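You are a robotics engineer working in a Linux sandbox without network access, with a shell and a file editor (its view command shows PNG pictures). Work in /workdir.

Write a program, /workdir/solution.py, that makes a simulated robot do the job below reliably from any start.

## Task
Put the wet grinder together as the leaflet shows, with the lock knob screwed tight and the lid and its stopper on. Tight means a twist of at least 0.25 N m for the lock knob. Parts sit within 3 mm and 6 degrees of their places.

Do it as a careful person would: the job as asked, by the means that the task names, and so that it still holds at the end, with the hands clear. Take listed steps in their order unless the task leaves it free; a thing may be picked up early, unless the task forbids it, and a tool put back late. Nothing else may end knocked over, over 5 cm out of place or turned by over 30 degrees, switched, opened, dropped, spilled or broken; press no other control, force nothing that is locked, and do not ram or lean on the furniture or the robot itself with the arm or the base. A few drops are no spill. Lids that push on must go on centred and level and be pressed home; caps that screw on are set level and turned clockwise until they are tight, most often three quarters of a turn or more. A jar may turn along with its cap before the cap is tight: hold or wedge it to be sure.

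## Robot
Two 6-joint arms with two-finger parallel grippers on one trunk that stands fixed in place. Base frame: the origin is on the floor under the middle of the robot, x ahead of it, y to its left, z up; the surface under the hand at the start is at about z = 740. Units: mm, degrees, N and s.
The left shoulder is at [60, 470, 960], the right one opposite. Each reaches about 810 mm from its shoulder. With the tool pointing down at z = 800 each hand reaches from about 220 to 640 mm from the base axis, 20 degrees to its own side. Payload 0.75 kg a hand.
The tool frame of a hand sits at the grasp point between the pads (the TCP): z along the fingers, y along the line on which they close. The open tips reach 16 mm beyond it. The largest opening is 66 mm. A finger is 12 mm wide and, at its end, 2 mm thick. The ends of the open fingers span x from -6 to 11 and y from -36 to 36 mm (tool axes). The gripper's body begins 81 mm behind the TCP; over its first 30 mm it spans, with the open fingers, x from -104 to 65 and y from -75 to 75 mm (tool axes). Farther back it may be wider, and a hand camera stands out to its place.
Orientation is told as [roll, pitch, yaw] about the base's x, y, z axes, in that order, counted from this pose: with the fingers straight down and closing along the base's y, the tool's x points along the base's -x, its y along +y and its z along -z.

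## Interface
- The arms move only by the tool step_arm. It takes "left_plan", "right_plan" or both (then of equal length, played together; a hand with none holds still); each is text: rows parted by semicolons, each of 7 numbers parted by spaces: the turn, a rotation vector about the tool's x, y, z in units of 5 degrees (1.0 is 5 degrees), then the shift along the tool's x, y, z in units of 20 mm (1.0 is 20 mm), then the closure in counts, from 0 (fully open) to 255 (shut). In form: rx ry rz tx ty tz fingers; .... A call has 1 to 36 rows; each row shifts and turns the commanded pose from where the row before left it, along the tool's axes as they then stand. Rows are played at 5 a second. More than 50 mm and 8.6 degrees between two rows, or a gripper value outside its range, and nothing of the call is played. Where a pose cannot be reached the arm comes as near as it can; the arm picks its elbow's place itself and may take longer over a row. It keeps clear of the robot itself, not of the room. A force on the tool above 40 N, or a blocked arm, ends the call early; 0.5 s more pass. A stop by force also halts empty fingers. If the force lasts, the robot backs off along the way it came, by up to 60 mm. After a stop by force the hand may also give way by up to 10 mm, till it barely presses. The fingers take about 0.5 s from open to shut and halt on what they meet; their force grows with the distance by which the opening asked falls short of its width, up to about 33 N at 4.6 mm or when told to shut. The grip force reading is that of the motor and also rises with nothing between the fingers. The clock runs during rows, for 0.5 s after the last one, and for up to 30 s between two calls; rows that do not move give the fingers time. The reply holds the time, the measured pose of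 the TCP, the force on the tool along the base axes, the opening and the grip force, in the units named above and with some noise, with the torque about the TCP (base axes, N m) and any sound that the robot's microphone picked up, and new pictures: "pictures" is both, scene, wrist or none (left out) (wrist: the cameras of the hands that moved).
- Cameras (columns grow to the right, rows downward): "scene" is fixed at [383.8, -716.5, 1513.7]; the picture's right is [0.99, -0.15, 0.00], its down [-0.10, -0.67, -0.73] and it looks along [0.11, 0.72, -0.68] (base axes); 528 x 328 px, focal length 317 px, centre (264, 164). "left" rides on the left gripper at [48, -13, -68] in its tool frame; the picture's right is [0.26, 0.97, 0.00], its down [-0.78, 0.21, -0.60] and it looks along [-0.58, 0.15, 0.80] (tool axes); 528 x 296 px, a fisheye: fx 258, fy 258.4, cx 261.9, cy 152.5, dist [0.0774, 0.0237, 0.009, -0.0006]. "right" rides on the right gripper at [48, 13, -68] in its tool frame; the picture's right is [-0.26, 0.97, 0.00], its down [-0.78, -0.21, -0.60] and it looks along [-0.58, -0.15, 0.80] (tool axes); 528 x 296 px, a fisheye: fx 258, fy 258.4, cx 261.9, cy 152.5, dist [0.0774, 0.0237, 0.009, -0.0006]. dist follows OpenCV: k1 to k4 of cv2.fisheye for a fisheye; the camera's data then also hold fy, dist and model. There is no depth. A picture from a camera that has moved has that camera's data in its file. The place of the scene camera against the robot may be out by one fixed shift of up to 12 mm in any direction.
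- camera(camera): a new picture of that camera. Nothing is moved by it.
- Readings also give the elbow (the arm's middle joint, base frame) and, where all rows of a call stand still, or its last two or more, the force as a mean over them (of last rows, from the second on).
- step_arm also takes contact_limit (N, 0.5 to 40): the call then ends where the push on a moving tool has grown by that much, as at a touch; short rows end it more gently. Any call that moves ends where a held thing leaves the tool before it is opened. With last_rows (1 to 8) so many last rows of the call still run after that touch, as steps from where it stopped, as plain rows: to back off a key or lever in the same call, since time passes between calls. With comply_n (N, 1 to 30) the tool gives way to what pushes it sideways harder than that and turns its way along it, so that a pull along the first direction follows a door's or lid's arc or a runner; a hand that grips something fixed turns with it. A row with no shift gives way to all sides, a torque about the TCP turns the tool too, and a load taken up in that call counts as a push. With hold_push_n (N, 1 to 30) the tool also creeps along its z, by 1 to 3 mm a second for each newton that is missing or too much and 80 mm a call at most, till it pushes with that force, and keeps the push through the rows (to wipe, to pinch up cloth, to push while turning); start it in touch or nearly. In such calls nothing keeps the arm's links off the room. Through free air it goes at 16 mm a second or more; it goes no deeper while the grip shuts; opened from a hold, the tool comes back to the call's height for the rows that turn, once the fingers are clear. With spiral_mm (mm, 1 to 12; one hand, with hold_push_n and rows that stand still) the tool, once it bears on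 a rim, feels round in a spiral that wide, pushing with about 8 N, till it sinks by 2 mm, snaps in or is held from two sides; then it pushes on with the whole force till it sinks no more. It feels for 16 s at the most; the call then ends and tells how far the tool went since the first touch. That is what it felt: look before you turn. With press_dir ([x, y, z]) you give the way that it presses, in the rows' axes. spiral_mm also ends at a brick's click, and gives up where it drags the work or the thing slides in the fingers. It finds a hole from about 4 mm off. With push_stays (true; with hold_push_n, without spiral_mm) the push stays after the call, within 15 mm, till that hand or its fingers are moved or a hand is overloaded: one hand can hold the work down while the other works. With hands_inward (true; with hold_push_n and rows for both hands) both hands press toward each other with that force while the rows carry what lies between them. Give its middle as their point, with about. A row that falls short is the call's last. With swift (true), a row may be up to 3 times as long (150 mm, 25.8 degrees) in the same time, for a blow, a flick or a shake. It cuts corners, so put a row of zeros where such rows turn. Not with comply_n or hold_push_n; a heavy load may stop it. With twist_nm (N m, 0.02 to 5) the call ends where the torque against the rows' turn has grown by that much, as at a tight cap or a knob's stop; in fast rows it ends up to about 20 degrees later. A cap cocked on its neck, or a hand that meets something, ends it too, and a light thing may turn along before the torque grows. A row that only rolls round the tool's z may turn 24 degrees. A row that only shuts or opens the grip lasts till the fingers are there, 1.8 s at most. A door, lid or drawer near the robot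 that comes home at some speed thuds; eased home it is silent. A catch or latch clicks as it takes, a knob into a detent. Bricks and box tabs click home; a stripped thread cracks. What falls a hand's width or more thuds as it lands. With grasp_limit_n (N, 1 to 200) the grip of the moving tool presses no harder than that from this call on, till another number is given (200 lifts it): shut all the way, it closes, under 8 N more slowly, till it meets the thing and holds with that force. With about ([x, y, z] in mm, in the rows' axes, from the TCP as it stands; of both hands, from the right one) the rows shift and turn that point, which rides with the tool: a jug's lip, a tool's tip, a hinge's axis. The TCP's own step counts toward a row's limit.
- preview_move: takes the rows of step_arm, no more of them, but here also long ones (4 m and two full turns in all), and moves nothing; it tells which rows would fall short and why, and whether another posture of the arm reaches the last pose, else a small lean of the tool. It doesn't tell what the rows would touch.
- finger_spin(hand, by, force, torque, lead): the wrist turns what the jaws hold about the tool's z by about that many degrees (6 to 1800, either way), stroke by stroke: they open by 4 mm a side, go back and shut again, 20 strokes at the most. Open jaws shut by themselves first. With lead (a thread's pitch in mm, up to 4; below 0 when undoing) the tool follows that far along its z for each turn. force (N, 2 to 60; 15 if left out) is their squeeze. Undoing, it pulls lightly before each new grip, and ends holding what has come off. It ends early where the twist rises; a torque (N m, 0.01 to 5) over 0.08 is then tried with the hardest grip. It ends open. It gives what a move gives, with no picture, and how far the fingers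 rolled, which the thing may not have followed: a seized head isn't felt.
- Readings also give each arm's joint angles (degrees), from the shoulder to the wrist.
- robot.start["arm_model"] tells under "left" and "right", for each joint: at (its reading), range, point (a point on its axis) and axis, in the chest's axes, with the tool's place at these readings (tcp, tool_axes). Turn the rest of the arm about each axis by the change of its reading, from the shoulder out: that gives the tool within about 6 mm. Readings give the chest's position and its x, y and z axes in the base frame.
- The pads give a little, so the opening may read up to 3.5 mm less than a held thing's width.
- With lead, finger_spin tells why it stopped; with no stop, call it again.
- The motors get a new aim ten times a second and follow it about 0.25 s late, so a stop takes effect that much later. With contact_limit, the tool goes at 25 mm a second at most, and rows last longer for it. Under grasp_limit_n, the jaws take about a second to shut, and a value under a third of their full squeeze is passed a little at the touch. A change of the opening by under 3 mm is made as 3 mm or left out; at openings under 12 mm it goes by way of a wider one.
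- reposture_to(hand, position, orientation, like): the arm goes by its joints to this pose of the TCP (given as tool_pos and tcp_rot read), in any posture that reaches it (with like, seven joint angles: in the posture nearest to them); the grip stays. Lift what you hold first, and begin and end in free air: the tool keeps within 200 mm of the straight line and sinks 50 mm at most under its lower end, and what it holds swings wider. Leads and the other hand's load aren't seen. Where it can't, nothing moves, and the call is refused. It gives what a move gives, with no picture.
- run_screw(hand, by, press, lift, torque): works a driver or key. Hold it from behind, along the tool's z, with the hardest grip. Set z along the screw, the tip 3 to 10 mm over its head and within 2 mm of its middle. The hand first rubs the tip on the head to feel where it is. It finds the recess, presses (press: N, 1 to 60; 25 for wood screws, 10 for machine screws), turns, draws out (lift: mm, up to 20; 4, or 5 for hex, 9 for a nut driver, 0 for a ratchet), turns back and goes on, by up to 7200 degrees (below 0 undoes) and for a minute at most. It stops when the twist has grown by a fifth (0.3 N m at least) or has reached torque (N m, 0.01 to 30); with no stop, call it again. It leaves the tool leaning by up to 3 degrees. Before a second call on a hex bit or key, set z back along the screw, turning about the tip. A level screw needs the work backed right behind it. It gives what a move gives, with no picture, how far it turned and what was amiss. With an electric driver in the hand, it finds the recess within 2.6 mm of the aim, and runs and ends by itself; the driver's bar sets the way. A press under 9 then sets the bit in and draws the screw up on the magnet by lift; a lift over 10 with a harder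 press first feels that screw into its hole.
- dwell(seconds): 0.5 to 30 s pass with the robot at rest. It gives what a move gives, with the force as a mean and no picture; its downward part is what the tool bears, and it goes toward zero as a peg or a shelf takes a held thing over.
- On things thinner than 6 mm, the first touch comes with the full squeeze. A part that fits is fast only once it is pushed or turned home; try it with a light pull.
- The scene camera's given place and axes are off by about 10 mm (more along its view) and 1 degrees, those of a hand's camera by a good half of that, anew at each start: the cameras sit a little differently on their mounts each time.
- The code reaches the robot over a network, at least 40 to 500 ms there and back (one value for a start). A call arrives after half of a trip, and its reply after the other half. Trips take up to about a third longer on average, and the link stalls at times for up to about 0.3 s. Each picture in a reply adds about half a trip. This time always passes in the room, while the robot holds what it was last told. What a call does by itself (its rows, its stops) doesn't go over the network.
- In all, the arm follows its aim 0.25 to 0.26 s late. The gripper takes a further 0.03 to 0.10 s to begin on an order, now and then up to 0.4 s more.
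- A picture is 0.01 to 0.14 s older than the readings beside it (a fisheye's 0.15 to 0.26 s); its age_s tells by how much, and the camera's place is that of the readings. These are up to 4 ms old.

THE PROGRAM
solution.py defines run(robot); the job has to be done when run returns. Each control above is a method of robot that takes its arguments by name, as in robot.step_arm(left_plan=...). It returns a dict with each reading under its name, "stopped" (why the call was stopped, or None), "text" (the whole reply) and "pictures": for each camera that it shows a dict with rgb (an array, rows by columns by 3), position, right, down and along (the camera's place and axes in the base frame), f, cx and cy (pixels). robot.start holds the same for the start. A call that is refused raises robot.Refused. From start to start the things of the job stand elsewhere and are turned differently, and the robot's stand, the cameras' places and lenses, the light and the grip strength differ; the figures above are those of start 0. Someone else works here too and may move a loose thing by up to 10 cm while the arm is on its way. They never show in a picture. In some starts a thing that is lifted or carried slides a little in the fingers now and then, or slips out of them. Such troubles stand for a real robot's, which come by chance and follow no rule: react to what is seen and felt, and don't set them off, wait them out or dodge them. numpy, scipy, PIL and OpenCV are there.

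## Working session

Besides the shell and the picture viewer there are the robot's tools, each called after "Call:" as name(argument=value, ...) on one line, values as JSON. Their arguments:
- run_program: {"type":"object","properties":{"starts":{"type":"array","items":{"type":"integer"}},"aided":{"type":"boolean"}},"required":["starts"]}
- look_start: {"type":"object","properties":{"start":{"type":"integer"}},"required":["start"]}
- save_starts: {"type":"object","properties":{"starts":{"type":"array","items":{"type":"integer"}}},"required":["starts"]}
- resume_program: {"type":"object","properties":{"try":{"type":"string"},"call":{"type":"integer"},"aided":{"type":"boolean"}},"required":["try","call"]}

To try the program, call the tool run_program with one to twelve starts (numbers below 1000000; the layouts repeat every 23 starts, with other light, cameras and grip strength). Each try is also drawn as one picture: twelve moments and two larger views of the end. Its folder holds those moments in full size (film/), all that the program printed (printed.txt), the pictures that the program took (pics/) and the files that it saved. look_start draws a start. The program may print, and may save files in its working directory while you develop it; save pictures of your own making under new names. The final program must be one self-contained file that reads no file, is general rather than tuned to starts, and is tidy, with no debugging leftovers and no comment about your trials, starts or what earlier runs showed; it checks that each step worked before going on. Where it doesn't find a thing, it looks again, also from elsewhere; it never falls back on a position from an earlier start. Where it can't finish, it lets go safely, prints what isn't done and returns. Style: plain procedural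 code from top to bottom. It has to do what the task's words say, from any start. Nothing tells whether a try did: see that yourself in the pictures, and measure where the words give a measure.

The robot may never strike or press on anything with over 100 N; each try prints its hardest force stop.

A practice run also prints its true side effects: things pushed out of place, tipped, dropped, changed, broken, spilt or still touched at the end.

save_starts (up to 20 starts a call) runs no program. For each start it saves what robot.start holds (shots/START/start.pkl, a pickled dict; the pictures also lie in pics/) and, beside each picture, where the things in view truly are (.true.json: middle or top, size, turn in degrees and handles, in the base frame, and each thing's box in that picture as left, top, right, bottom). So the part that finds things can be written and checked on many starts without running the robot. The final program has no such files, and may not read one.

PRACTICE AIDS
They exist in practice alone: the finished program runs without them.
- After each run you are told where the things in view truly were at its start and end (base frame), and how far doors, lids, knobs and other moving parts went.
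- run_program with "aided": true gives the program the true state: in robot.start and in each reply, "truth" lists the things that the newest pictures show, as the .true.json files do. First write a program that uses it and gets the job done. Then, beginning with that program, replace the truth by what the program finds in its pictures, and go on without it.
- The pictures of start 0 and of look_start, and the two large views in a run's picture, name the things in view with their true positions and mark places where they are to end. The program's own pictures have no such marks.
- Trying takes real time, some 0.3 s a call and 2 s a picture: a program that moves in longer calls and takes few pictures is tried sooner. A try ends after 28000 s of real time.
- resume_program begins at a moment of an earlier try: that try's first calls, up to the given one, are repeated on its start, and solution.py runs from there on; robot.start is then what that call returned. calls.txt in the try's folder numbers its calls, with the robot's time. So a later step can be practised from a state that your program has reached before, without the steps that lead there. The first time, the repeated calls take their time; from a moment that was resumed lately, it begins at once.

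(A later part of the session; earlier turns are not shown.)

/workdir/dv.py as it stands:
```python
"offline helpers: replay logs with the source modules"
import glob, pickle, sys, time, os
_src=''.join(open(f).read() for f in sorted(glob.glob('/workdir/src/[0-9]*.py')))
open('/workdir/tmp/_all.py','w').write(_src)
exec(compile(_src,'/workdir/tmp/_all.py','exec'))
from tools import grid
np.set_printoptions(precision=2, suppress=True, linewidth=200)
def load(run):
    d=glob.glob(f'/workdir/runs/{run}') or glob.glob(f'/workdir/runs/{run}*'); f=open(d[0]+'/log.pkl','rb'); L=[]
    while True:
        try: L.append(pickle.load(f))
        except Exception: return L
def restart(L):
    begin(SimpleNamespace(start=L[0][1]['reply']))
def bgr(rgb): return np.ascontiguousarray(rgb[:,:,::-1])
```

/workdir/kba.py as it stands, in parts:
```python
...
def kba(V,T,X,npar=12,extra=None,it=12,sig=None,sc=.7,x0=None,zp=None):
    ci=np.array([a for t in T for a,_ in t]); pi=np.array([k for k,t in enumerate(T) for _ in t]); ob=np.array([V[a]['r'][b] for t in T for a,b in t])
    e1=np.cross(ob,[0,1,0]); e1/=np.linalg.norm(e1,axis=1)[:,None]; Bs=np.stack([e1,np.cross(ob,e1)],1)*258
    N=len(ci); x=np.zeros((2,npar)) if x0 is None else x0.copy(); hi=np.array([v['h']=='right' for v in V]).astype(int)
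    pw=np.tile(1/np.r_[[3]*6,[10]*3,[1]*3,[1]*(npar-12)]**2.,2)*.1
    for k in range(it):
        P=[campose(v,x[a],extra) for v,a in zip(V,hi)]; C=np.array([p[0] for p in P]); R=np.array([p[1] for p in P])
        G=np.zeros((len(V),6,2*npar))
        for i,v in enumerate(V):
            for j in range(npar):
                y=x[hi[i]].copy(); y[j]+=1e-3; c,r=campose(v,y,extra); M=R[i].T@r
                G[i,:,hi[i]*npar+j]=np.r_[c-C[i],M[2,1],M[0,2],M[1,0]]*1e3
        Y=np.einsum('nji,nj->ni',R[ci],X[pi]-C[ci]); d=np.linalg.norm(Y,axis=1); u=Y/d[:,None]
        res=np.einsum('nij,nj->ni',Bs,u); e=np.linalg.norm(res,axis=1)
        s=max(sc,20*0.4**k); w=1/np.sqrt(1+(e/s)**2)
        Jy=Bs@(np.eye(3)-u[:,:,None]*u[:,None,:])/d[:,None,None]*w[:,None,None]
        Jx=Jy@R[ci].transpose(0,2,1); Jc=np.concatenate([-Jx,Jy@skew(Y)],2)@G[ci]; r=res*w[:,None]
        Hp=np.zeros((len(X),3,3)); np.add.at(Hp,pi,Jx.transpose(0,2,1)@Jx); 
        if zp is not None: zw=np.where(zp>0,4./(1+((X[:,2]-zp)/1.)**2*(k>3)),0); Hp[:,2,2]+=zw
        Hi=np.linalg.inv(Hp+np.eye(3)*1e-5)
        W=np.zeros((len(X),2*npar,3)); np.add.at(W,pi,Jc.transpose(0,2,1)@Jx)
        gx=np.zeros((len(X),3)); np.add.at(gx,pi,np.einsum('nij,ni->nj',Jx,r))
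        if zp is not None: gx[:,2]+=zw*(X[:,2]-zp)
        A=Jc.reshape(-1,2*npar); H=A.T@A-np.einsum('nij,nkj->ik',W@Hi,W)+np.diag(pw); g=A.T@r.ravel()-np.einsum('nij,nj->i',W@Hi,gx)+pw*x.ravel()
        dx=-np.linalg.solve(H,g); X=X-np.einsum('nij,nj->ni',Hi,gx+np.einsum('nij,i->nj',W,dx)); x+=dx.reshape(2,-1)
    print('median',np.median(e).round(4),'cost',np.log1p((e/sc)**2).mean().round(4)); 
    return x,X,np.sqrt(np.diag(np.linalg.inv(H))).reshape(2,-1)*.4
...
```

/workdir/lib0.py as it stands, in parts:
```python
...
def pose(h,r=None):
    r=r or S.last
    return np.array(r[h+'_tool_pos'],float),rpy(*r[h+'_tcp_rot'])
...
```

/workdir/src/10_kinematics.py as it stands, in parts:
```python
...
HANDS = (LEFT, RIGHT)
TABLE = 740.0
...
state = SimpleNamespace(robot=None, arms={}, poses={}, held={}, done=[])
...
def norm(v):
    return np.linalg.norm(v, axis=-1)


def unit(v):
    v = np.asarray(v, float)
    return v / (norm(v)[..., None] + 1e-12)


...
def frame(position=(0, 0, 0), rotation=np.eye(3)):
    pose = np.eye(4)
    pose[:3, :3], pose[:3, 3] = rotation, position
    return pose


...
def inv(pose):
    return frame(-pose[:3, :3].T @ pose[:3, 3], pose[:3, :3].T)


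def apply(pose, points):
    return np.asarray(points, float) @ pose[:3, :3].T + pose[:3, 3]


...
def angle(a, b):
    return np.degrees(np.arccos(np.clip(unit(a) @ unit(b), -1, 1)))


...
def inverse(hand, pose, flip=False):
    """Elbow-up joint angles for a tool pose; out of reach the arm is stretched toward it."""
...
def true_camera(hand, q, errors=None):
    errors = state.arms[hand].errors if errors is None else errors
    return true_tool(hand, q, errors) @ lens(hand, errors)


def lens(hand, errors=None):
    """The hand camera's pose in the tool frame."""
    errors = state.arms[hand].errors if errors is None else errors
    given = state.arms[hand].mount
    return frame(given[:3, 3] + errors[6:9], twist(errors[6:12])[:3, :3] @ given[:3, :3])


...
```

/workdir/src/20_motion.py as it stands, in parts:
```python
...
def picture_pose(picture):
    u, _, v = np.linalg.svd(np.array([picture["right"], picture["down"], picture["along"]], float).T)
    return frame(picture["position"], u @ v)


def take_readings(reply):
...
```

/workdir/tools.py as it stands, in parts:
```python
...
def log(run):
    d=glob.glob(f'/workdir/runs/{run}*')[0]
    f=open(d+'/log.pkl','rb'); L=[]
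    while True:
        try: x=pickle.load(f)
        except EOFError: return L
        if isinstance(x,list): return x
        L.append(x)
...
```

View /workdir/tmp/a.png

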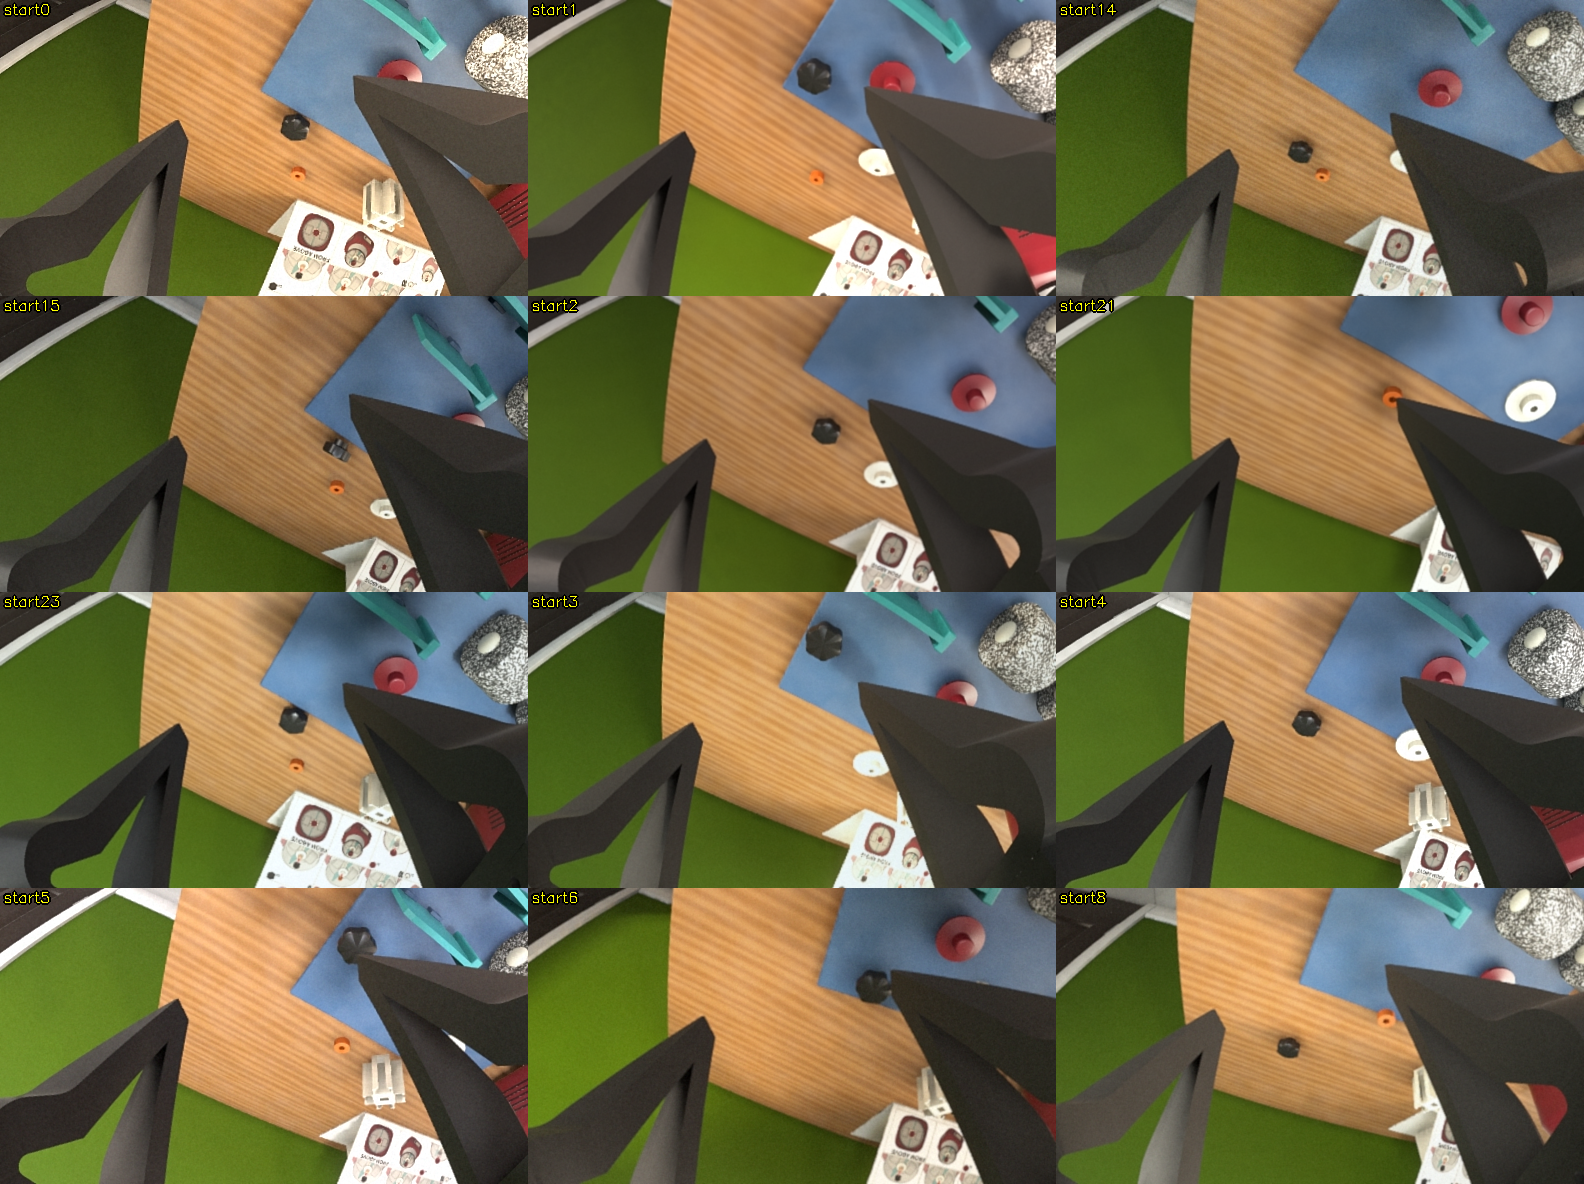

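View /workdir/tmp/b.png

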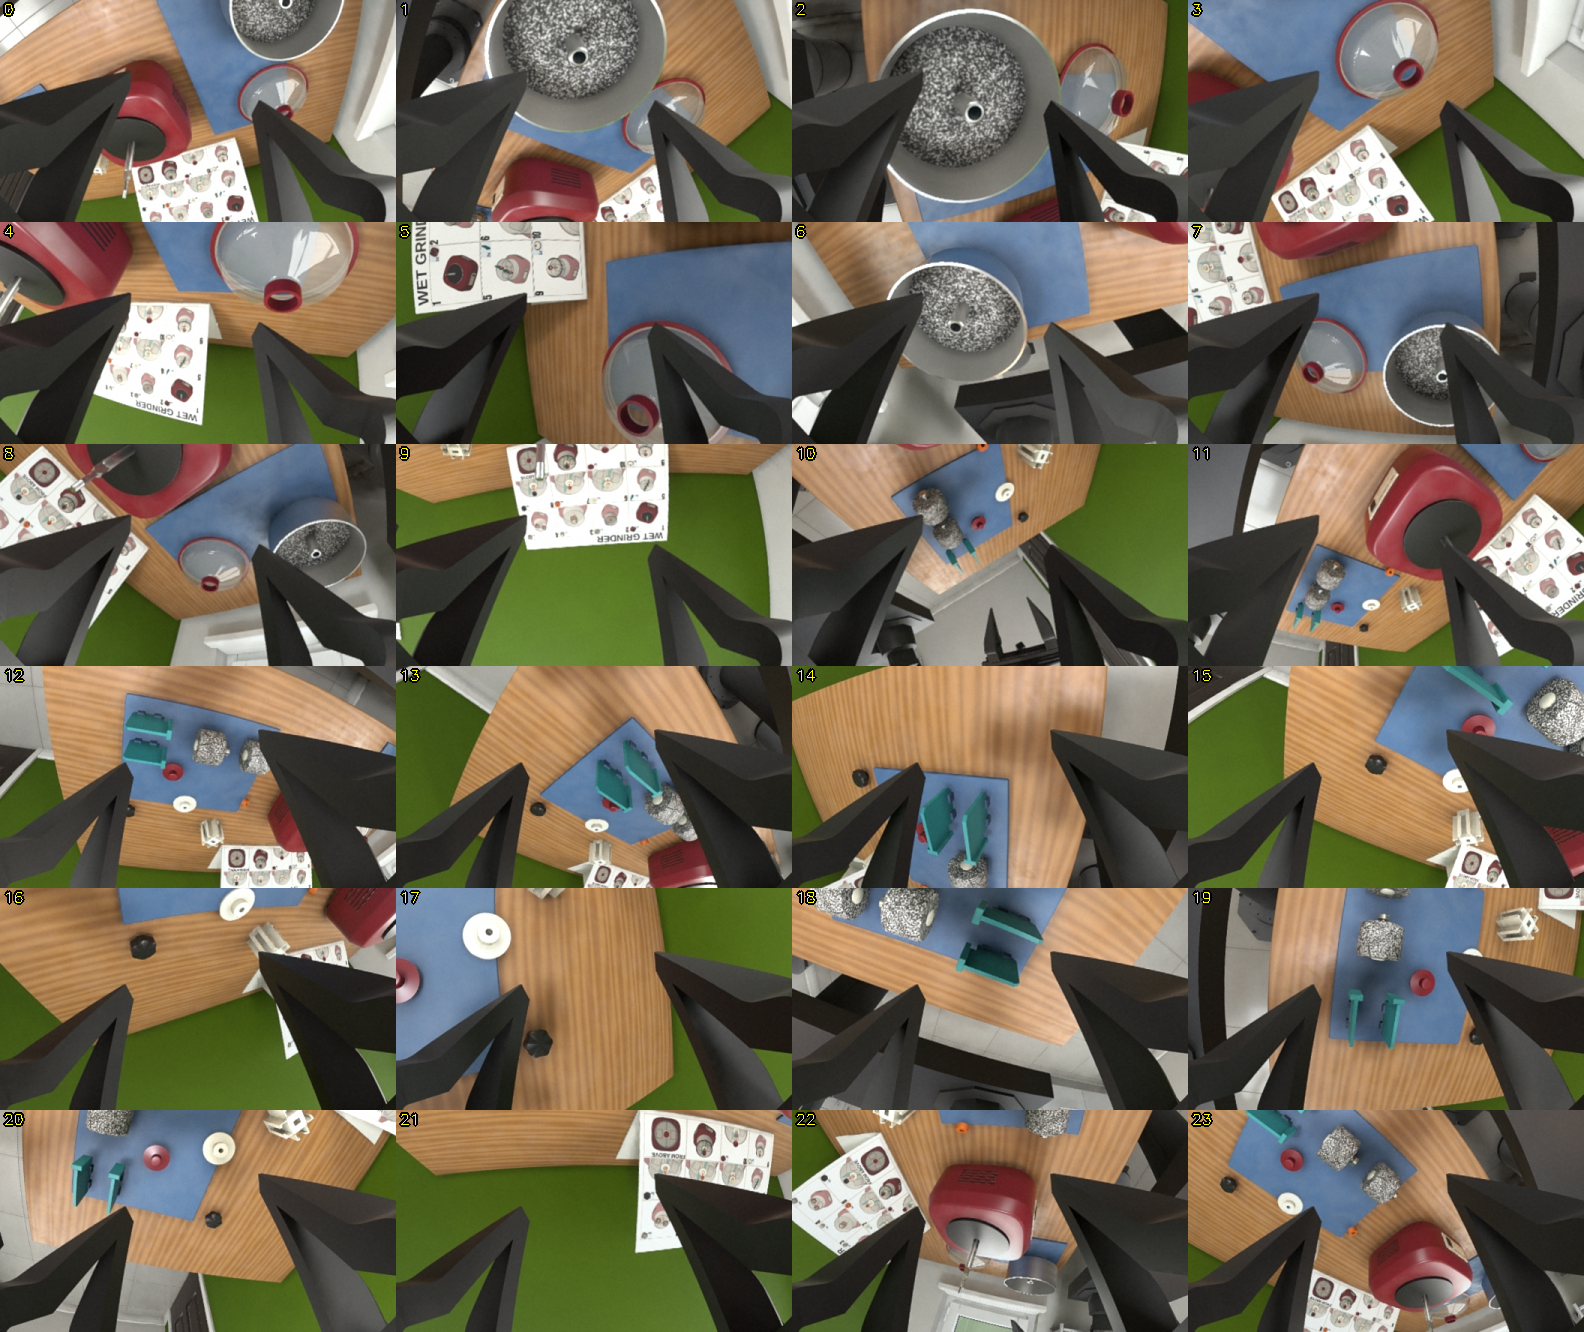

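```bash
cd /workdir; cat > src/30_camera.py <<'E'
# ---------------------------------------------------------------- cameras

def make_view(hand, picture):
    """A hand camera's picture with the joint angles at which it was taken."""
    arm = state.arms[hand]
    q = inverse(hand, picture_pose(picture) @ inv(arm.mount), arm.q[4] < 0)
    return SimpleNamespace(hand=hand, q=q, pose=true_camera(hand, q), rgb=picture["rgb"],
                           focal=np.array([picture["f"], picture["fy"]]), dist=np.array(picture["dist"]),
                           centre=np.array([picture["cx"], picture["cy"]]),
                           hands={h: (q if h == hand else a.q, a.opening) for h, a in state.arms.items()},
                           held={h: (name, grasp.copy()) for h, (name, grasp) in state.held.items()})


def project(view, points):
    """Pixels of points given in the base frame."""
    p = (np.asarray(points, float) - view.pose[:3, 3]) @ view.pose[:3, :3]
    r = norm(p[..., :2]) + 1e-9
    t = np.arctan2(r, p[..., 2])
    bent = t * np.polyval(np.r_[view.dist[::-1], 1.0], np.minimum(t * t, 2.0))
    return p[..., :2] * (bent / r)[..., None] * view.focal + view.centre


def camera_rays(view, pixels):
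    """Unit rays in the camera's own frame."""
    p = (np.asarray(pixels, float) - view.centre) / view.focal
    r = norm(p) + 1e-9
    t = np.linspace(0, 1.4, 300)
    t = np.interp(r, t * np.polyval(np.r_[view.dist[::-1], 1.0], t * t), t)
    return np.concatenate([p * (np.sin(t) / r)[..., None], np.cos(t)[..., None]], -1)


def rays(view, pixels):
    return camera_rays(view, pixels) @ view.pose[:3, :3].T


def in_picture(view, pixels, border=2.0):
    height, width = view.rgb.shape[:2]
    return ((pixels >= border) & (pixels <= np.array([width, height]) - 1 - border)).all(-1)


def sample(image, pixels):
    """Interpolated picture values at any array of pixels."""
    flat = np.asarray(pixels, np.float32).reshape(-1, 2)
    padded = np.zeros((len(flat) // 1024 * 1024 + 1024, 2), np.float32)
    padded[:len(flat)] = flat
    values = cv2.remap(image, padded.reshape(-1, 1024, 2), None, cv2.INTER_LINEAR, borderMode=cv2.BORDER_REPLICATE)
    return values.reshape((-1,) + image.shape[2:])[:len(flat)].reshape(np.shape(pixels)[:-1] + image.shape[2:])


def finger_corners(side, opening):
    """Corners of one wedge-shaped finger in the tool frame."""
    sections = ((16, -2, 4, 0, 1.5), (-45, -28, 24, 1.5, 28), (-75, -28, 20, 3, 30))
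    return np.array([[x, side * (opening / 2 + y), z] for z, x0, x1, y0, y1 in sections
                     for x in (x0, x1) for y in (y0, y1)], float)


def finger_mask(view, margin):
    """True where the camera's own fingers may cover the picture."""
    mask = np.zeros(view.rgb.shape[:2], np.uint8)
    tool = view.pose @ inv(lens(view.hand))
    for side in (-1, 1):
        corners = apply(tool, finger_corners(side, view.hands[view.hand][1])).reshape(3, 4, 3)
        cuts = [np.linspace(a, b, 10) for a, b in zip(corners, corners[1:])]
        cuts = project(view, np.concatenate(cuts))
        for a, b in zip(cuts, cuts[1:]):
            cv2.fillConvexPoly(mask, cv2.convexHull(np.r_[a, b].round().astype(np.int32)), 1)
    return cv2.dilate(mask, cv2.getStructuringElement(cv2.MORPH_ELLIPSE, (2 * margin + 1,) * 2)) > 0


E
cat > src/35_calibration.py <<'E'
# ---------------------------------------------------------------- self-calibration

ERROR_SIZES = np.array([1.5, 1.5, 1.5, 2, 2, 3, 4, 4, 4, 1, 1, 0.4, 1.5, 1.5, 1.5, 0.4, 0.7, 0.05])


def features(view):
    gray = cv2.cvtColor(view.rgb, cv2.COLOR_RGB2GRAY)
    sift = cv2.SIFT_create(1200, contrastThreshold=0.012, enable_precise_upscale=True)
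    keys, words = sift.detectAndCompute(gray, (~finger_mask(view, 12)).astype(np.uint8))
    if len(keys) < 2:
        return np.zeros((0, 3)), np.zeros((0, 128), np.float32)
    return camera_rays(view, np.array([k.pt for k in keys])), np.sqrt(words / (words.sum(1, keepdims=True) + 1e-6))


def closest(origin_a, ray_a, origin_b, ray_b):
    """How far along two rays they pass each other."""
    base, dot = origin_b - origin_a, (ray_a * ray_b).sum(-1)
    a, b = (base * ray_a).sum(-1), (base * ray_b).sum(-1)
    return (a - dot * b) / (1 - dot ** 2 + 1e-9), (dot * a - b) / (1 - dot ** 2 + 1e-9)


def match_views(views, found, gate):
    """Pairs of rays to one point that agree with the camera poses within gate (radians)."""
    pairs = []
    for i, a in enumerate(views):
        for j, b in enumerate(views[:i]):
            (own_a, words_a), (own_b, words_b) = found[i], found[j]
            if min(len(own_a), len(own_b)) < 8 or angle(a.pose[:3, 2], b.pose[:3, 2]) > 100:
                continue
            ray_a, ray_b = own_a @ a.pose[:3, :3].T, own_b @ b.pose[:3, :3].T
            planes = unit(np.cross(b.pose[:3, 3] - a.pose[:3, 3], ray_a))
            likeness = (words_a @ words_b.T) * (np.abs(planes.astype(np.float32) @ ray_b.T.astype(np.float32)) < gate)
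            rows, best = np.arange(len(own_a)), likeness.argmax(1)
            first, mutual = likeness[rows, best], likeness.argmax(0)[best] == rows
            likeness[rows, best] = 0
            far_a, far_b = closest(a.pose[:3, 3], ray_a, b.pose[:3, 3], ray_b[best])
            good = mutual & (first > 0.88) & (1 - first < 0.55 * (1 - likeness.max(1)))
            good &= (np.minimum(far_a, far_b) > 60) & (np.maximum(far_a, far_b) < 1500)
            if good.sum() >= 6:
                pairs += [np.r_[i, j, own_a[k], own_b[best[k]], 0] for k in rows[good][:120]]
    return np.array(pairs).reshape(-1, 9)


def is_wood(rgb):
    r, g, b = np.moveaxis(np.asarray(rgb, np.float32) + 1, -1, 0)
    return (r > 1.12 * g) & (r < 2.0 * g) & (g > 1.12 * b) & (g > 40)


def match_table(views):
    """Pairs of rays to one spot of the table's grain, found by laying the pictures flat on the table."""
    x, y = np.meshgrid(np.arange(200.0, 950), np.arange(-750.0, 750), indexing="ij")
    plane = np.stack([x, y, np.full_like(x, TABLE)], -1)
    flats = []
    for view in views:
        coarse = project(view, plane[::10, ::10]).astype(np.float32)
        grid = np.stack(np.meshgrid(np.arange(x.shape[1]), np.arange(x.shape[0])), -1).astype(np.float32) / 10
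        pixels = cv2.remap(coarse, grid, None, cv2.INTER_LINEAR, borderValue=(-99, -99))
        smooth = cv2.GaussianBlur(view.rgb, (0, 0), 1)
        wood = cv2.erode((is_wood(smooth) & ~finger_mask(view, 6)).astype(np.uint8), np.ones((5, 5), np.uint8))
        usable = cv2.remap(wood, pixels, None, cv2.INTER_NEAREST)
        usable &= cv2.resize((norm(plane[::10, ::10] - view.pose[:3, 3]) < 1.7 * (view.pose[2, 3] - TABLE)).astype(np.uint8), x.shape[::-1])
        gray = np.log(cv2.remap(view.rgb[..., 1].astype(np.float32), pixels, None, cv2.INTER_CUBIC) .clip(0) + 5)
        grain = cv2.GaussianBlur(gray, (0, 0), 1.5) - cv2.GaussianBlur(gray, (0, 0), 5)
        flats.append((grain.astype(np.float16), cv2.erode(usable, np.ones((45, 45), np.uint8))[::25, ::25] > 0))
    pairs = []
    for i, a in enumerate(views):
        for j, b in enumerate(views[:i]):
            for u, v in 25 * np.argwhere(flats[i][1] & flats[j][1]):
                if min(u, v) < 26 or u > x.shape[0] - 27 or v > x.shape[1] - 27:
                    continue
                score = cv2.matchTemplate(flats[j][0][u - 26:u + 27, v - 26:v + 27].astype(np.float32),
                                          flats[i][0][u - 20:u + 21, v - 20:v + 21].astype(np.float32), cv2.TM_CCOEFF_NORMED)
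                m, n = np.unravel_index(score.argmax(), score.shape)
                if score[m, n] < 0.8 or min(m, n) == 0 or max(m, n) == 12:
                    continue
                s = score[m - 1:m + 2, n - 1:n + 2]
                curve = np.array([[s[0, 1] + s[2, 1] - 2 * s[1, 1], (s[2, 2] + s[0, 0] - s[0, 2] - s[2, 0]) / 4],
                                  [0, s[1, 0] + s[1, 2] - 2 * s[1, 1]]])
                curve[1, 0] = curve[0, 1]
                if np.linalg.eigvalsh(curve).max() > -0.002:
                    continue
                step = np.array([m - 6, n - 6]) - np.linalg.solve(curve, [s[2, 1] - s[0, 1], s[1, 2] - s[1, 0]]) / 2
                pairs.append(np.r_[i, j, unit(apply(inv(a.pose), plane[u, v])), unit(apply(inv(b.pose), plane[u, v] + np.r_[step, 0])), 1])
    return np.array(pairs).reshape(-1, 9)


def pair_misses(poses, pairs):
    """In pixels: how far paired rays miss each other, and for the table's grain how far they meet off the table."""
    a, b = poses[pairs[:, 0].astype(int)], poses[pairs[:, 1].astype(int)]
    ray_a, ray_b = np.einsum("nij,nj->ni", a[:, :3, :3], pairs[:, 2:5]), np.einsum("nij,nj->ni", b[:, :3, :3], pairs[:, 5:8])
    base = unit(b[:, :3, 3] - a[:, :3, 3])
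    cross_a, cross_b = np.cross(base, ray_a), np.cross(base, ray_b)
    apart = 260 * (cross_a * ray_b).sum(1) / np.hypot(norm(cross_a), norm(cross_b))
    wood = pairs[:, 8] > 0
    spots = [p[wood, :2, 3] + r[wood, :2] * ((TABLE - p[wood, 2, 3]) / r[wood, 2])[:, None] for p, r in ((a, ray_a), (b, ray_b))]
    return np.r_[apart[~wood], ((spots[0] - spots[1]) * [0.25, 0.5]).ravel()]


def adjust(views, pairs, scales):
    """Fits both arms' errors to the pairs; returns the share of pairs that then agree."""
    errors = np.concatenate([state.arms[hand].errors for hand in HANDS])
    prior = np.tile(0.5 / ERROR_SIZES, 2) ** 2

    def misses(values):
        return pair_misses(np.array([true_camera(v.hand, v.q, values.reshape(2, -1)[HANDS.index(v.hand)]) for v in views]), pairs)

    for k, scale in enumerate(scales):
        miss = misses(errors)
        if k % 3 == 0:
            slopes = np.array([(misses(errors + step) - miss) / 0.01 for step in np.eye(36) * 0.01]).T
        weighted = slopes.T / (1 + (miss / scale) ** 2) ** 2 / max(1.0, scale) ** 2
        errors -= np.linalg.solve(weighted @ slopes + np.diag(prior), weighted @ miss + prior * errors)
    for hand, values in zip(HANDS, errors.reshape(2, -1)):
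        state.arms[hand].errors = values
    for view in views:
        view.pose = true_camera(view.hand, view.q)
    return float((np.abs(miss) < 1).mean())


def calibrate(views):
    found = [features(view) for view in views]
    adjust(views, match_views(views, found, 0.15), np.geomspace(25, 1.5, 12))
    pairs = match_views(views, found, 0.015)
    adjust(views, pairs, np.geomspace(3, 1, 6))
    grain = match_table(views)
    return adjust(views, np.r_[pairs, grain], np.geomspace(3, 0.8, 9)), len(pairs), len(grain)


E
cat > t_cal.py <<'E'
from dv import *
def survey_views(L):
    restart(L); V=[]
    for n,k in L[1:]:
        r=k['reply']
        if 'left_tool_pos' in r: take_readings(r)
        for h,p in (r.get('pictures') or {}).items():
            if h!='scene': V.append(make_view(h,p))
    return V
if __name__=='__main__':
  out={}
  for s in sys.argv[1:]:
    V=survey_views(load('010_start'+s)); t=time.process_time()
    print(s,calibrate(V),'%.1fs'%(time.process_time()-t))
    for h in HANDS: print('  ',state.arms[h].errors)
    pickle.dump({h:state.arms[h].errors for h in HANDS},open(f'tmp/cal_{s}.pkl','wb'))
E
OMP_NUM_THREADS=1 python3 t_cal.py 0 23 1 2 3 4 5 6 8 14 15 21
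```

```text
0 (0.8014986568641312, 6491, 291) 4.5s
   [-0.05 -0.49 -0.32 -0.78  1.96 -1.   -2.9  -0.63  3.6   0.65  0.23  0.02  0.05  0.65  0.69 -0.01  0.73  0.  ]
   [ 0.91 -0.23 -0.07 -1.52  0.12  2.03 -2.86 -3.93 -1.17 -0.9   0.32  0.06 -0.05 -0.65 -0.83 -0.09  0.09  0.  ]
23 (0.8389101338432122, 7984, 192) 4.3s
   [ 0.   -0.57 -0.29 -0.72  1.97 -1.64 -0.13  1.91 -1.01  0.27  0.4   0.02  0.03 -0.84 -1.05  0.17  0.63 -0.  ]
   [ 0.75 -0.45  0.04 -1.49  0.12  2.22  4.94  1.17 -3.42  0.02 -0.59  0.04 -0.03  0.84 -0.31 -0.09  0.42  0.  ]
1 (0.825212154393649, 6710, 298) 4.0s
   [-0.79 -0.14  0.52  1.74 -0.66 -2.08 -3.57  3.86  8.01  0.12 -0.62  0.01  0.03  0.    0.44 -0.03 -0.07  0.  ]
   [ 0.41  0.06 -0.04 -0.15 -1.55 -0.85 -3.04  5.09  3.86 -0.06  0.49 -0.06 -0.03 -0.   -0.4   0.12 -0.02  0.  ]
2 (0.8253862546616942, 7148, 180) 4.0s
   [-0.55  0.23  0.01  0.77  1.67 -1.52  0.93  3.85  1.59 -0.37 -0.19 -0.01  0.06 -0.41  0.54 -0.16 -0.19  0.  ]
   [ 0.59  0.33  0.27 -1.17  0.19  0.13  8.53  2.95 -2.26 -0.1  -0.21 -0.   -0.06  0.41  1.02  0.06 -0.39  0.  ]
3 (0.8062466197944835, 6886, 255) 4.4s
   [ 0.62  0.17 -0.13 -1.81 -0.83  0.98  5.61  0.74  2.3   0.19  0.05 -0.04 -0.08  0.37  0.25 -0.02  0.03 -0.  ]
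   [-0.31 -0.02 -0.21  1.18  0.03  1.96  1.89  5.74 -2.83 -0.2  -0.04 -0.01  0.08 -0.37 -1.46  0.01 -0.08 -0.  ]
4 (0.821179815209666, 6631, 202) 4.3s
   [ 2.1   0.33  0.08 -5.72 -1.11 -2.2   4.1  -0.69  0.4  -0.71 -0.03  0.03 -0.22 -1.35  2.06  0.28 -0.15 -0.  ]
   [-1.28  0.15  0.46  2.66  1.09 -0.44 -1.64  1.31  1.96 -0.3   0.13 -0.02  0.22  1.35  0.28  0.13 -0.42 -0.  ]
5 (0.8165754495699765, 6071, 162) 4.0s
   [ 0.74  0.1   0.   -2.58  0.26  1.06 -7.49  5.21  6.4  -0.42 -0.18 -0.04 -0.06 -0.41 -0.44  0.19 -0.13 -0.  ]
   [-0.3   0.25  0.03  1.4   0.06 -0.18 -4.27 -4.18  0.39 -0.21 -0.85  0.02  0.06  0.41  1.18  0.05 -0.27 -0.  ]
6 (0.8153019213174748, 7846, 449) 4.7s
   [-0.18  0.4   0.35 -0.54  1.4  -1.86  5.04 -0.52 -4.01 -0.09 -0.29  0.02 -0.08  0.04  0.06  0.04 -0.59  0.  ]
   [ 0.06  0.19 -0.14  0.54  0.66  3.53 -2.21 -4.46  5.62 -0.58 -0.14  0.09  0.08 -0.04 -1.3   0.06 -0.3   0.  ]
8 (0.8256611165523996, 6839, 154) 4.2s
   [ 0.2   0.12 -0.18  0.07 -1.04 -1.15 -7.5   1.73 10.73 -0.05 -0.19  0.02 -0.17  0.37 -0.11 -0.15 -0.03 -0.  ]
   [-2.46  0.4  -0.07  6.38  0.43  2.62 -2.54  5.7  -1.   -0.33 -0.6  -0.01  0.17 -0.37 -0.18  0.19 -0.51 -0.  ]
14 (0.8343988197688714, 7076, 529) 4.6s
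   [-0.09 -0.26 -0.16  0.35 -0.31  1.14  1.07  0.58  0.42  0.45 -0.6  -0.03 -0.12  0.36 -1.28  0.09  0.14  0.  ]
   [-1.15 -0.1   0.09  2.86 -0.03 -1.37 11.    6.56 -0.82  0.35 -0.34 -0.05  0.12 -0.36  0.48  0.18 -0.   -0.  ]
15 (0.8143269351398821, 7035, 468) 4.4s
   [-1.44  0.7  -0.33  4.81 -0.98 -1.23 -0.03  6.85 -0.2  -0.02  0.58 -0.03  0.11  1.34  1.26 -0.4  -0.32  0.  ]
   [ 0.79  0.19 -0.33 -2.97 -0.72  1.75  3.44  0.85  1.87  0.06  0.26  0.03 -0.11 -1.34 -0.34 -0.25 -0.1   0.  ]
21 (0.8349076554349358, 6819, 137) 4.1s
   [-0.55  0.32 -0.35  0.37  0.8   2.13  2.04  2.01 -6.32 -0.56 -0.64 -0.06  0.01  0.73 -0.75  0.02 -0.11  0.  ]
   [-0.43 -0.04  0.11  2.69 -1.22  1.21  5.15  3.18 -0.82 -0.22  0.48  0.01 -0.01 -0.73 -0.41  0.25 -0.   -0.  ]
```

```bash
cd /workdir; python3 -c "
from dv import *
for s in (0,4,8,15):
    L=load('010_start%d'%s); restart(L); prev={h:state.arms[h].q for h in HANDS}
    for h in HANDS:
      A=[];B=[];D=[]
      for n,k in L[1:]:
        r=k['reply']; take_readings(r); lag=k['aims'][h]-state.arms[h].q
        if r.get('pictures'): B.append(lag)
        else: A.append(lag); D.append(k['aims'][h]-prev[h]); prev[h]=k['aims'][h]
      A,B,D=map(np.array,(A,B,D))
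      print(s,h,'mean',B.mean(0),'with dir',((B-B.mean(0))*np.sign(D)).mean(0),'sd',B.std(0),'creep',(A-B).std(0))
      if s==4 and h=='left': print(np.c_[D.round(),B])
"

```

```text
0 left mean [ 0.28 -0.22 -0.24 -0.58 -0.1   0.22] with dir [0.19 0.37 0.36 0.07 0.16 0.07] sd [0.24 0.44 0.42 0.39 0.35 0.37] creep [0.03 0.04 0.07 0.05 0.05 0.1 ]
0 right mean [ 0.39 -0.32 -0.14 -1.04  0.14  0.61] with dir [ 0.27  0.23  0.24 -0.08  0.19  0.24] sd [0.31 0.39 0.37 0.51 0.39 0.54] creep [0.03 0.08 0.14 0.14 0.14 0.11]
4 left mean [ 0.13  0.03 -0.33 -0.28  0.07  0.05] with dir [ 0.12  0.35  0.35 -0.01  0.13  0.22] sd [0.23 0.44 0.41 0.52 0.3  0.42] creep [0.03 0.12 0.14 0.05 0.07 0.13]
[[  -0.    -32.     22.      0.      4.    -30.      0.1    -0.14    0.2     0.03    0.13   -0.36]
 [ -42.     -2.     23.      2.    -26.    -72.      0.     -0.13    0.01   -0.82    0.07    0.08]
 [   9.     -2.     13.    -25.    -18.    -12.      0.49    0.13   -0.1    -1.18    0.47    0.29]
 [  13.     25.    -39.      8.     17.     61.      0.3     0.55   -0.52   -0.32   -0.17    0.47]
 [ -17.      5.      7.     50.    -17.    -22.     -0.      0.31   -0.07   -0.96   -0.4     0.45]
 [   6.     14.    -14.     20.     -8.     78.      0.3     0.24   -0.6    -0.53   -0.35    0.52]
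 [  11.    -14.     -1.    -56.     44.    128.      0.39   -0.65   -0.71   -0.38    0.36    0.67]
 [   3.    -21.     16.     20.    -10.    -85.      0.4    -0.06   -0.1    -0.18    0.08   -0.43]
 [  26.     25.    -39.    -24.     19.      7.     -0.09    0.7    -1.11   -0.1     0.51   -0.02]
 [   6.     -5.     19.    -31.    -37.    -37.      0.03   -0.78    0.22   -0.02   -0.26   -0.34]
 [  -0.     10.    -19.     43.      6.   -119.     -0.32    0.48   -0.82    0.75   -0.     -0.67]
 [   3.    -12.      8.     -8.     33.     55.     -0.08   -0.25   -0.43    0.32    0.37   -0.04]]
4 right mean [ 0.36 -0.18 -0.26 -0.96  0.15  0.49] with dir [ 0.17  0.23  0.21 -0.06  0.18  0.13] sd [0.24 0.4  0.28 0.38 0.35 0.38] creep [0.06 0.09 0.22 0.18 0.22 0.11]
8 left mean [ 0.28 -0.21 -0.21 -0.72 -0.02  0.35] with dir [ 0.08  0.26  0.25 -0.05  0.14  0.16] sd [0.22 0.34 0.33 0.46 0.29 0.43] creep [0.04 0.08 0.15 0.11 0.14 0.14]
8 right mean [ 0.37 -0.22 -0.24 -0.93  0.13  0.52] with dir [ 0.16  0.3   0.33 -0.04  0.18  0.23] sd [0.22 0.42 0.42 0.43 0.34 0.5 ] creep [0.03 0.09 0.17 0.08 0.11 0.09]
15 left mean [ 0.18 -0.23 -0.09 -0.47 -0.09  0.26] with dir [ 0.21  0.35  0.23 -0.02  0.06  0.08] sd [0.27 0.41 0.31 0.49 0.28 0.41] creep [0.04 0.04 0.06 0.04 0.05 0.12]
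15 right mean [ 0.03 -0.55 -0.1   1.07  0.08 -0.48] with dir [0.18 0.38 0.23 0.13 0.01 0.25] sd [0.26 0.53 0.38 0.3  0.26 0.41] creep [0.05 0.07 0.07 0.16 0.06 0.15]
```

```bash
cd /workdir; python3 -c "
from dv import *
from tools import log
IX=[0,1,3,4,5,6]
for s in (0,1):
  L=log('009_start%d'%s)
  for j in range(6):
    q=np.array([inverse('left',frame(*r['pose'])) for n,r in L if n=='j%d'%IX[j]]); a=np.array([r['q'][IX] for n,r in L if n=='j%d'%IX[j]])
    print(j,'lag',(a-q)[:,j]); print('  step',np.diff(q[:,j]))
"

```

```text
0 lag [-0.18  0.09  0.31  0.44  0.41  0.42  0.1  -0.09 -0.24 -0.23 -0.24 -0.32 -0.31 -0.3  -0.21 -0.37 -0.16 -0.22  0.03  0.3   0.51  0.35  0.61  0.61]
  step [-0.02  0.03  0.12  0.29  0.24  0.07 -0.06 -0.1  -0.26 -0.23 -0.17 -0.26 -0.26 -0.34 -0.08 -0.46 -0.2   0.   -0.02  0.04  0.42 -0.02  0.25]
1 lag [ 0.1   0.34  0.33  0.31  0.47  0.24 -0.03 -0.22 -0.51 -0.77 -0.97 -1.2  -1.21 -1.1  -1.07 -1.26 -1.28 -1.3  -0.9  -0.63 -0.37 -0.15  0.12  0.3 ]
  step [ 0.01  0.26  0.27  0.09  0.49  0.01 -0.05  0.04  0.01 -0.05 -0.03 -0.23 -0.36 -0.28 -0.06 -0.23 -0.23 -0.15 -0.02 -0.01  0.03 -0.02  0.07]
2 lag [ 0.24  0.43  0.76  0.58  0.69  0.96  0.71  0.41  0.2  -0.08  0.26  0.15  0.09 -0.08  0.02  0.21  0.06 -0.19  0.05  0.05  0.05  0.28  0.47  0.55]
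  step [ 0.06 -0.09  0.44  0.13 -0.02 -0.    0.05 -0.04  0.02 -0.59 -0.14 -0.19 -0.08 -0.35 -0.44 -0.11 -0.    0.02  0.25  0.24  0.02  0.06  0.17]
3 lag [ 0.31 -0.09  0.25  0.1   0.16  0.06 -0.27  0.04 -0.37  0.1  -0.37 -0.49 -0.16 -0.56 -0.29 -0.51 -0.62 -0.35 -0.22  0.01 -0.21  0.07 -0.14 -0.35]
  step [ 0.79  0.06  0.55  0.33  0.5  -0.06 -0.71  0.01 -0.87  0.07 -0.28 -0.73 -0.   -0.67 -0.17 -0.29 -0.67  0.27  0.17  0.61  0.13  0.6   0.61]
4 lag [-0.31 -0.13  0.06 -0.44 -0.34 -0.02 -0.4  -0.64 -0.92 -0.65 -0.7  -0.67 -0.35 -0.64 -0.3  -0.52 -0.8  -0.68 -0.2   0.21 -0.19  0.04 -0.04  0.1 ]
  step [ 0.21  0.21  0.9   0.3   0.09 -0.02 -0.17 -0.12 -0.67 -0.35 -0.42 -0.72 -0.11 -0.74 -0.18 -0.12 -0.52 -0.08 -0.01  0.8   0.17  0.49  0.26]
5 lag [ 0.13  0.54  0.42  0.62  0.43  0.41  0.1  -0.3  -0.35 -0.41 -0.29 -0.27 -0.58  0.09 -0.32 -0.46 -0.05 -0.45 -0.05  0.31  0.37  0.31  0.41  0.47]
  step [-0.01  0.53  0.2   0.59  0.42 -0.09  0.01 -0.35 -0.34 -0.52 -0.42 -0.09 -1.06  0.01 -0.27 -0.81  0.    0.    0.04  0.34  0.46  0.29  0.34]
0 lag [ 0.23  0.48  0.46  0.46  0.62  0.53  0.28  0.05 -0.21 -0.26 -0.17 -0.39 -0.27 -0.29 -0.41 -0.27 -0.2  -0.15  0.11  0.33  0.43  0.29  0.38  0.55]
  step [ 0.    0.27  0.25  0.09  0.34  0.   -0.02  0.01 -0.2  -0.34 -0.03 -0.37 -0.23 -0.13 -0.38 -0.33 -0.3  -0.01  0.03  0.15  0.39  0.17  0.08]
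1 lag [ 0.31  0.4   0.29  0.54  0.2   0.37  0.12 -0.1  -0.39 -0.59 -0.84 -0.99 -1.16 -1.25 -1.17 -1.34 -1.28 -1.48 -1.21 -0.9  -0.71 -0.4  -0.15  0.06]
  step [ 0.16  0.36 -0.    0.59  0.09 -0.01 -0.02  0.03 -0.05  0.   -0.1  -0.08 -0.16 -0.34 -0.08 -0.32 -0.04 -0.02 -0.06  0.07 -0.06 -0.01  0.05]
2 lag [ 0.28  0.06  0.2   0.41  0.36  0.35  0.08 -0.15 -0.24 -0.34 -0.32 -0.18 -0.41 -0.    0.   -0.19 -0.05 -0.17  0.21  0.35  0.7   0.43 -0.18  0.09]
  step [ 0.47  0.11  0.04  0.3   0.26  0.02 -0.02 -0.16 -0.15 -0.27 -0.39 -0.02 -0.66 -0.26 -0.05 -0.39 -0.13 -0.13  0.11 -0.1   0.51  0.86 -0.01]
3 lag [ 0.34  0.28  0.32  0.29  0.23  0.37 -0.08 -0.14 -0.23 -0.29 -0.23 -0.18 -0.31 -0.38 -0.36 -0.38 -0.32 -0.31  0.09  0.02 -0.31  0.1   0.05 -0.02]
  step [ 0.46  0.35  0.43  0.46  0.26  0.05 -0.34 -0.31 -0.34 -0.46 -0.45 -0.26 -0.33 -0.42 -0.38 -0.46 -0.4  -0.    0.47  0.73 -0.01  0.45  0.47]
4 lag [ 0.3   0.54 -0.18 -0.11  0.03  0.12 -0.26 -0.47 -0.44 -0.77 -0.49 -0.49 -0.61 -0.24 -0.23 -0.09 -0.54 -0.77 -0.29 -0.44 -0.04  0.21  0.19 -0.19]
  step [ 0.16  1.12  0.33  0.26  0.3  -0.01 -0.2  -0.43 -0.07 -0.68 -0.4  -0.28 -0.78 -0.41 -0.54  0.05 -0.17 -0.08  0.56  0.    0.14  0.42  0.78]
5 lag [ 0.36  0.66  1.06  0.61  0.56  0.54  0.23  0.15 -0.21 -0.46 -0.64 -0.22 -0.37 -0.6  -0.17 -0.45 -0.11 -0.53 -0.13  0.28  0.41  0.72  0.48  0.89]
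  step [ 0.1   0.    0.85  0.45  0.42 -0.08 -0.32 -0.05 -0.15 -0.22 -0.81 -0.25 -0.17 -0.83 -0.12 -0.74  0.01 -0.   -0.01  0.27  0.09  0.64 -0.01]
```

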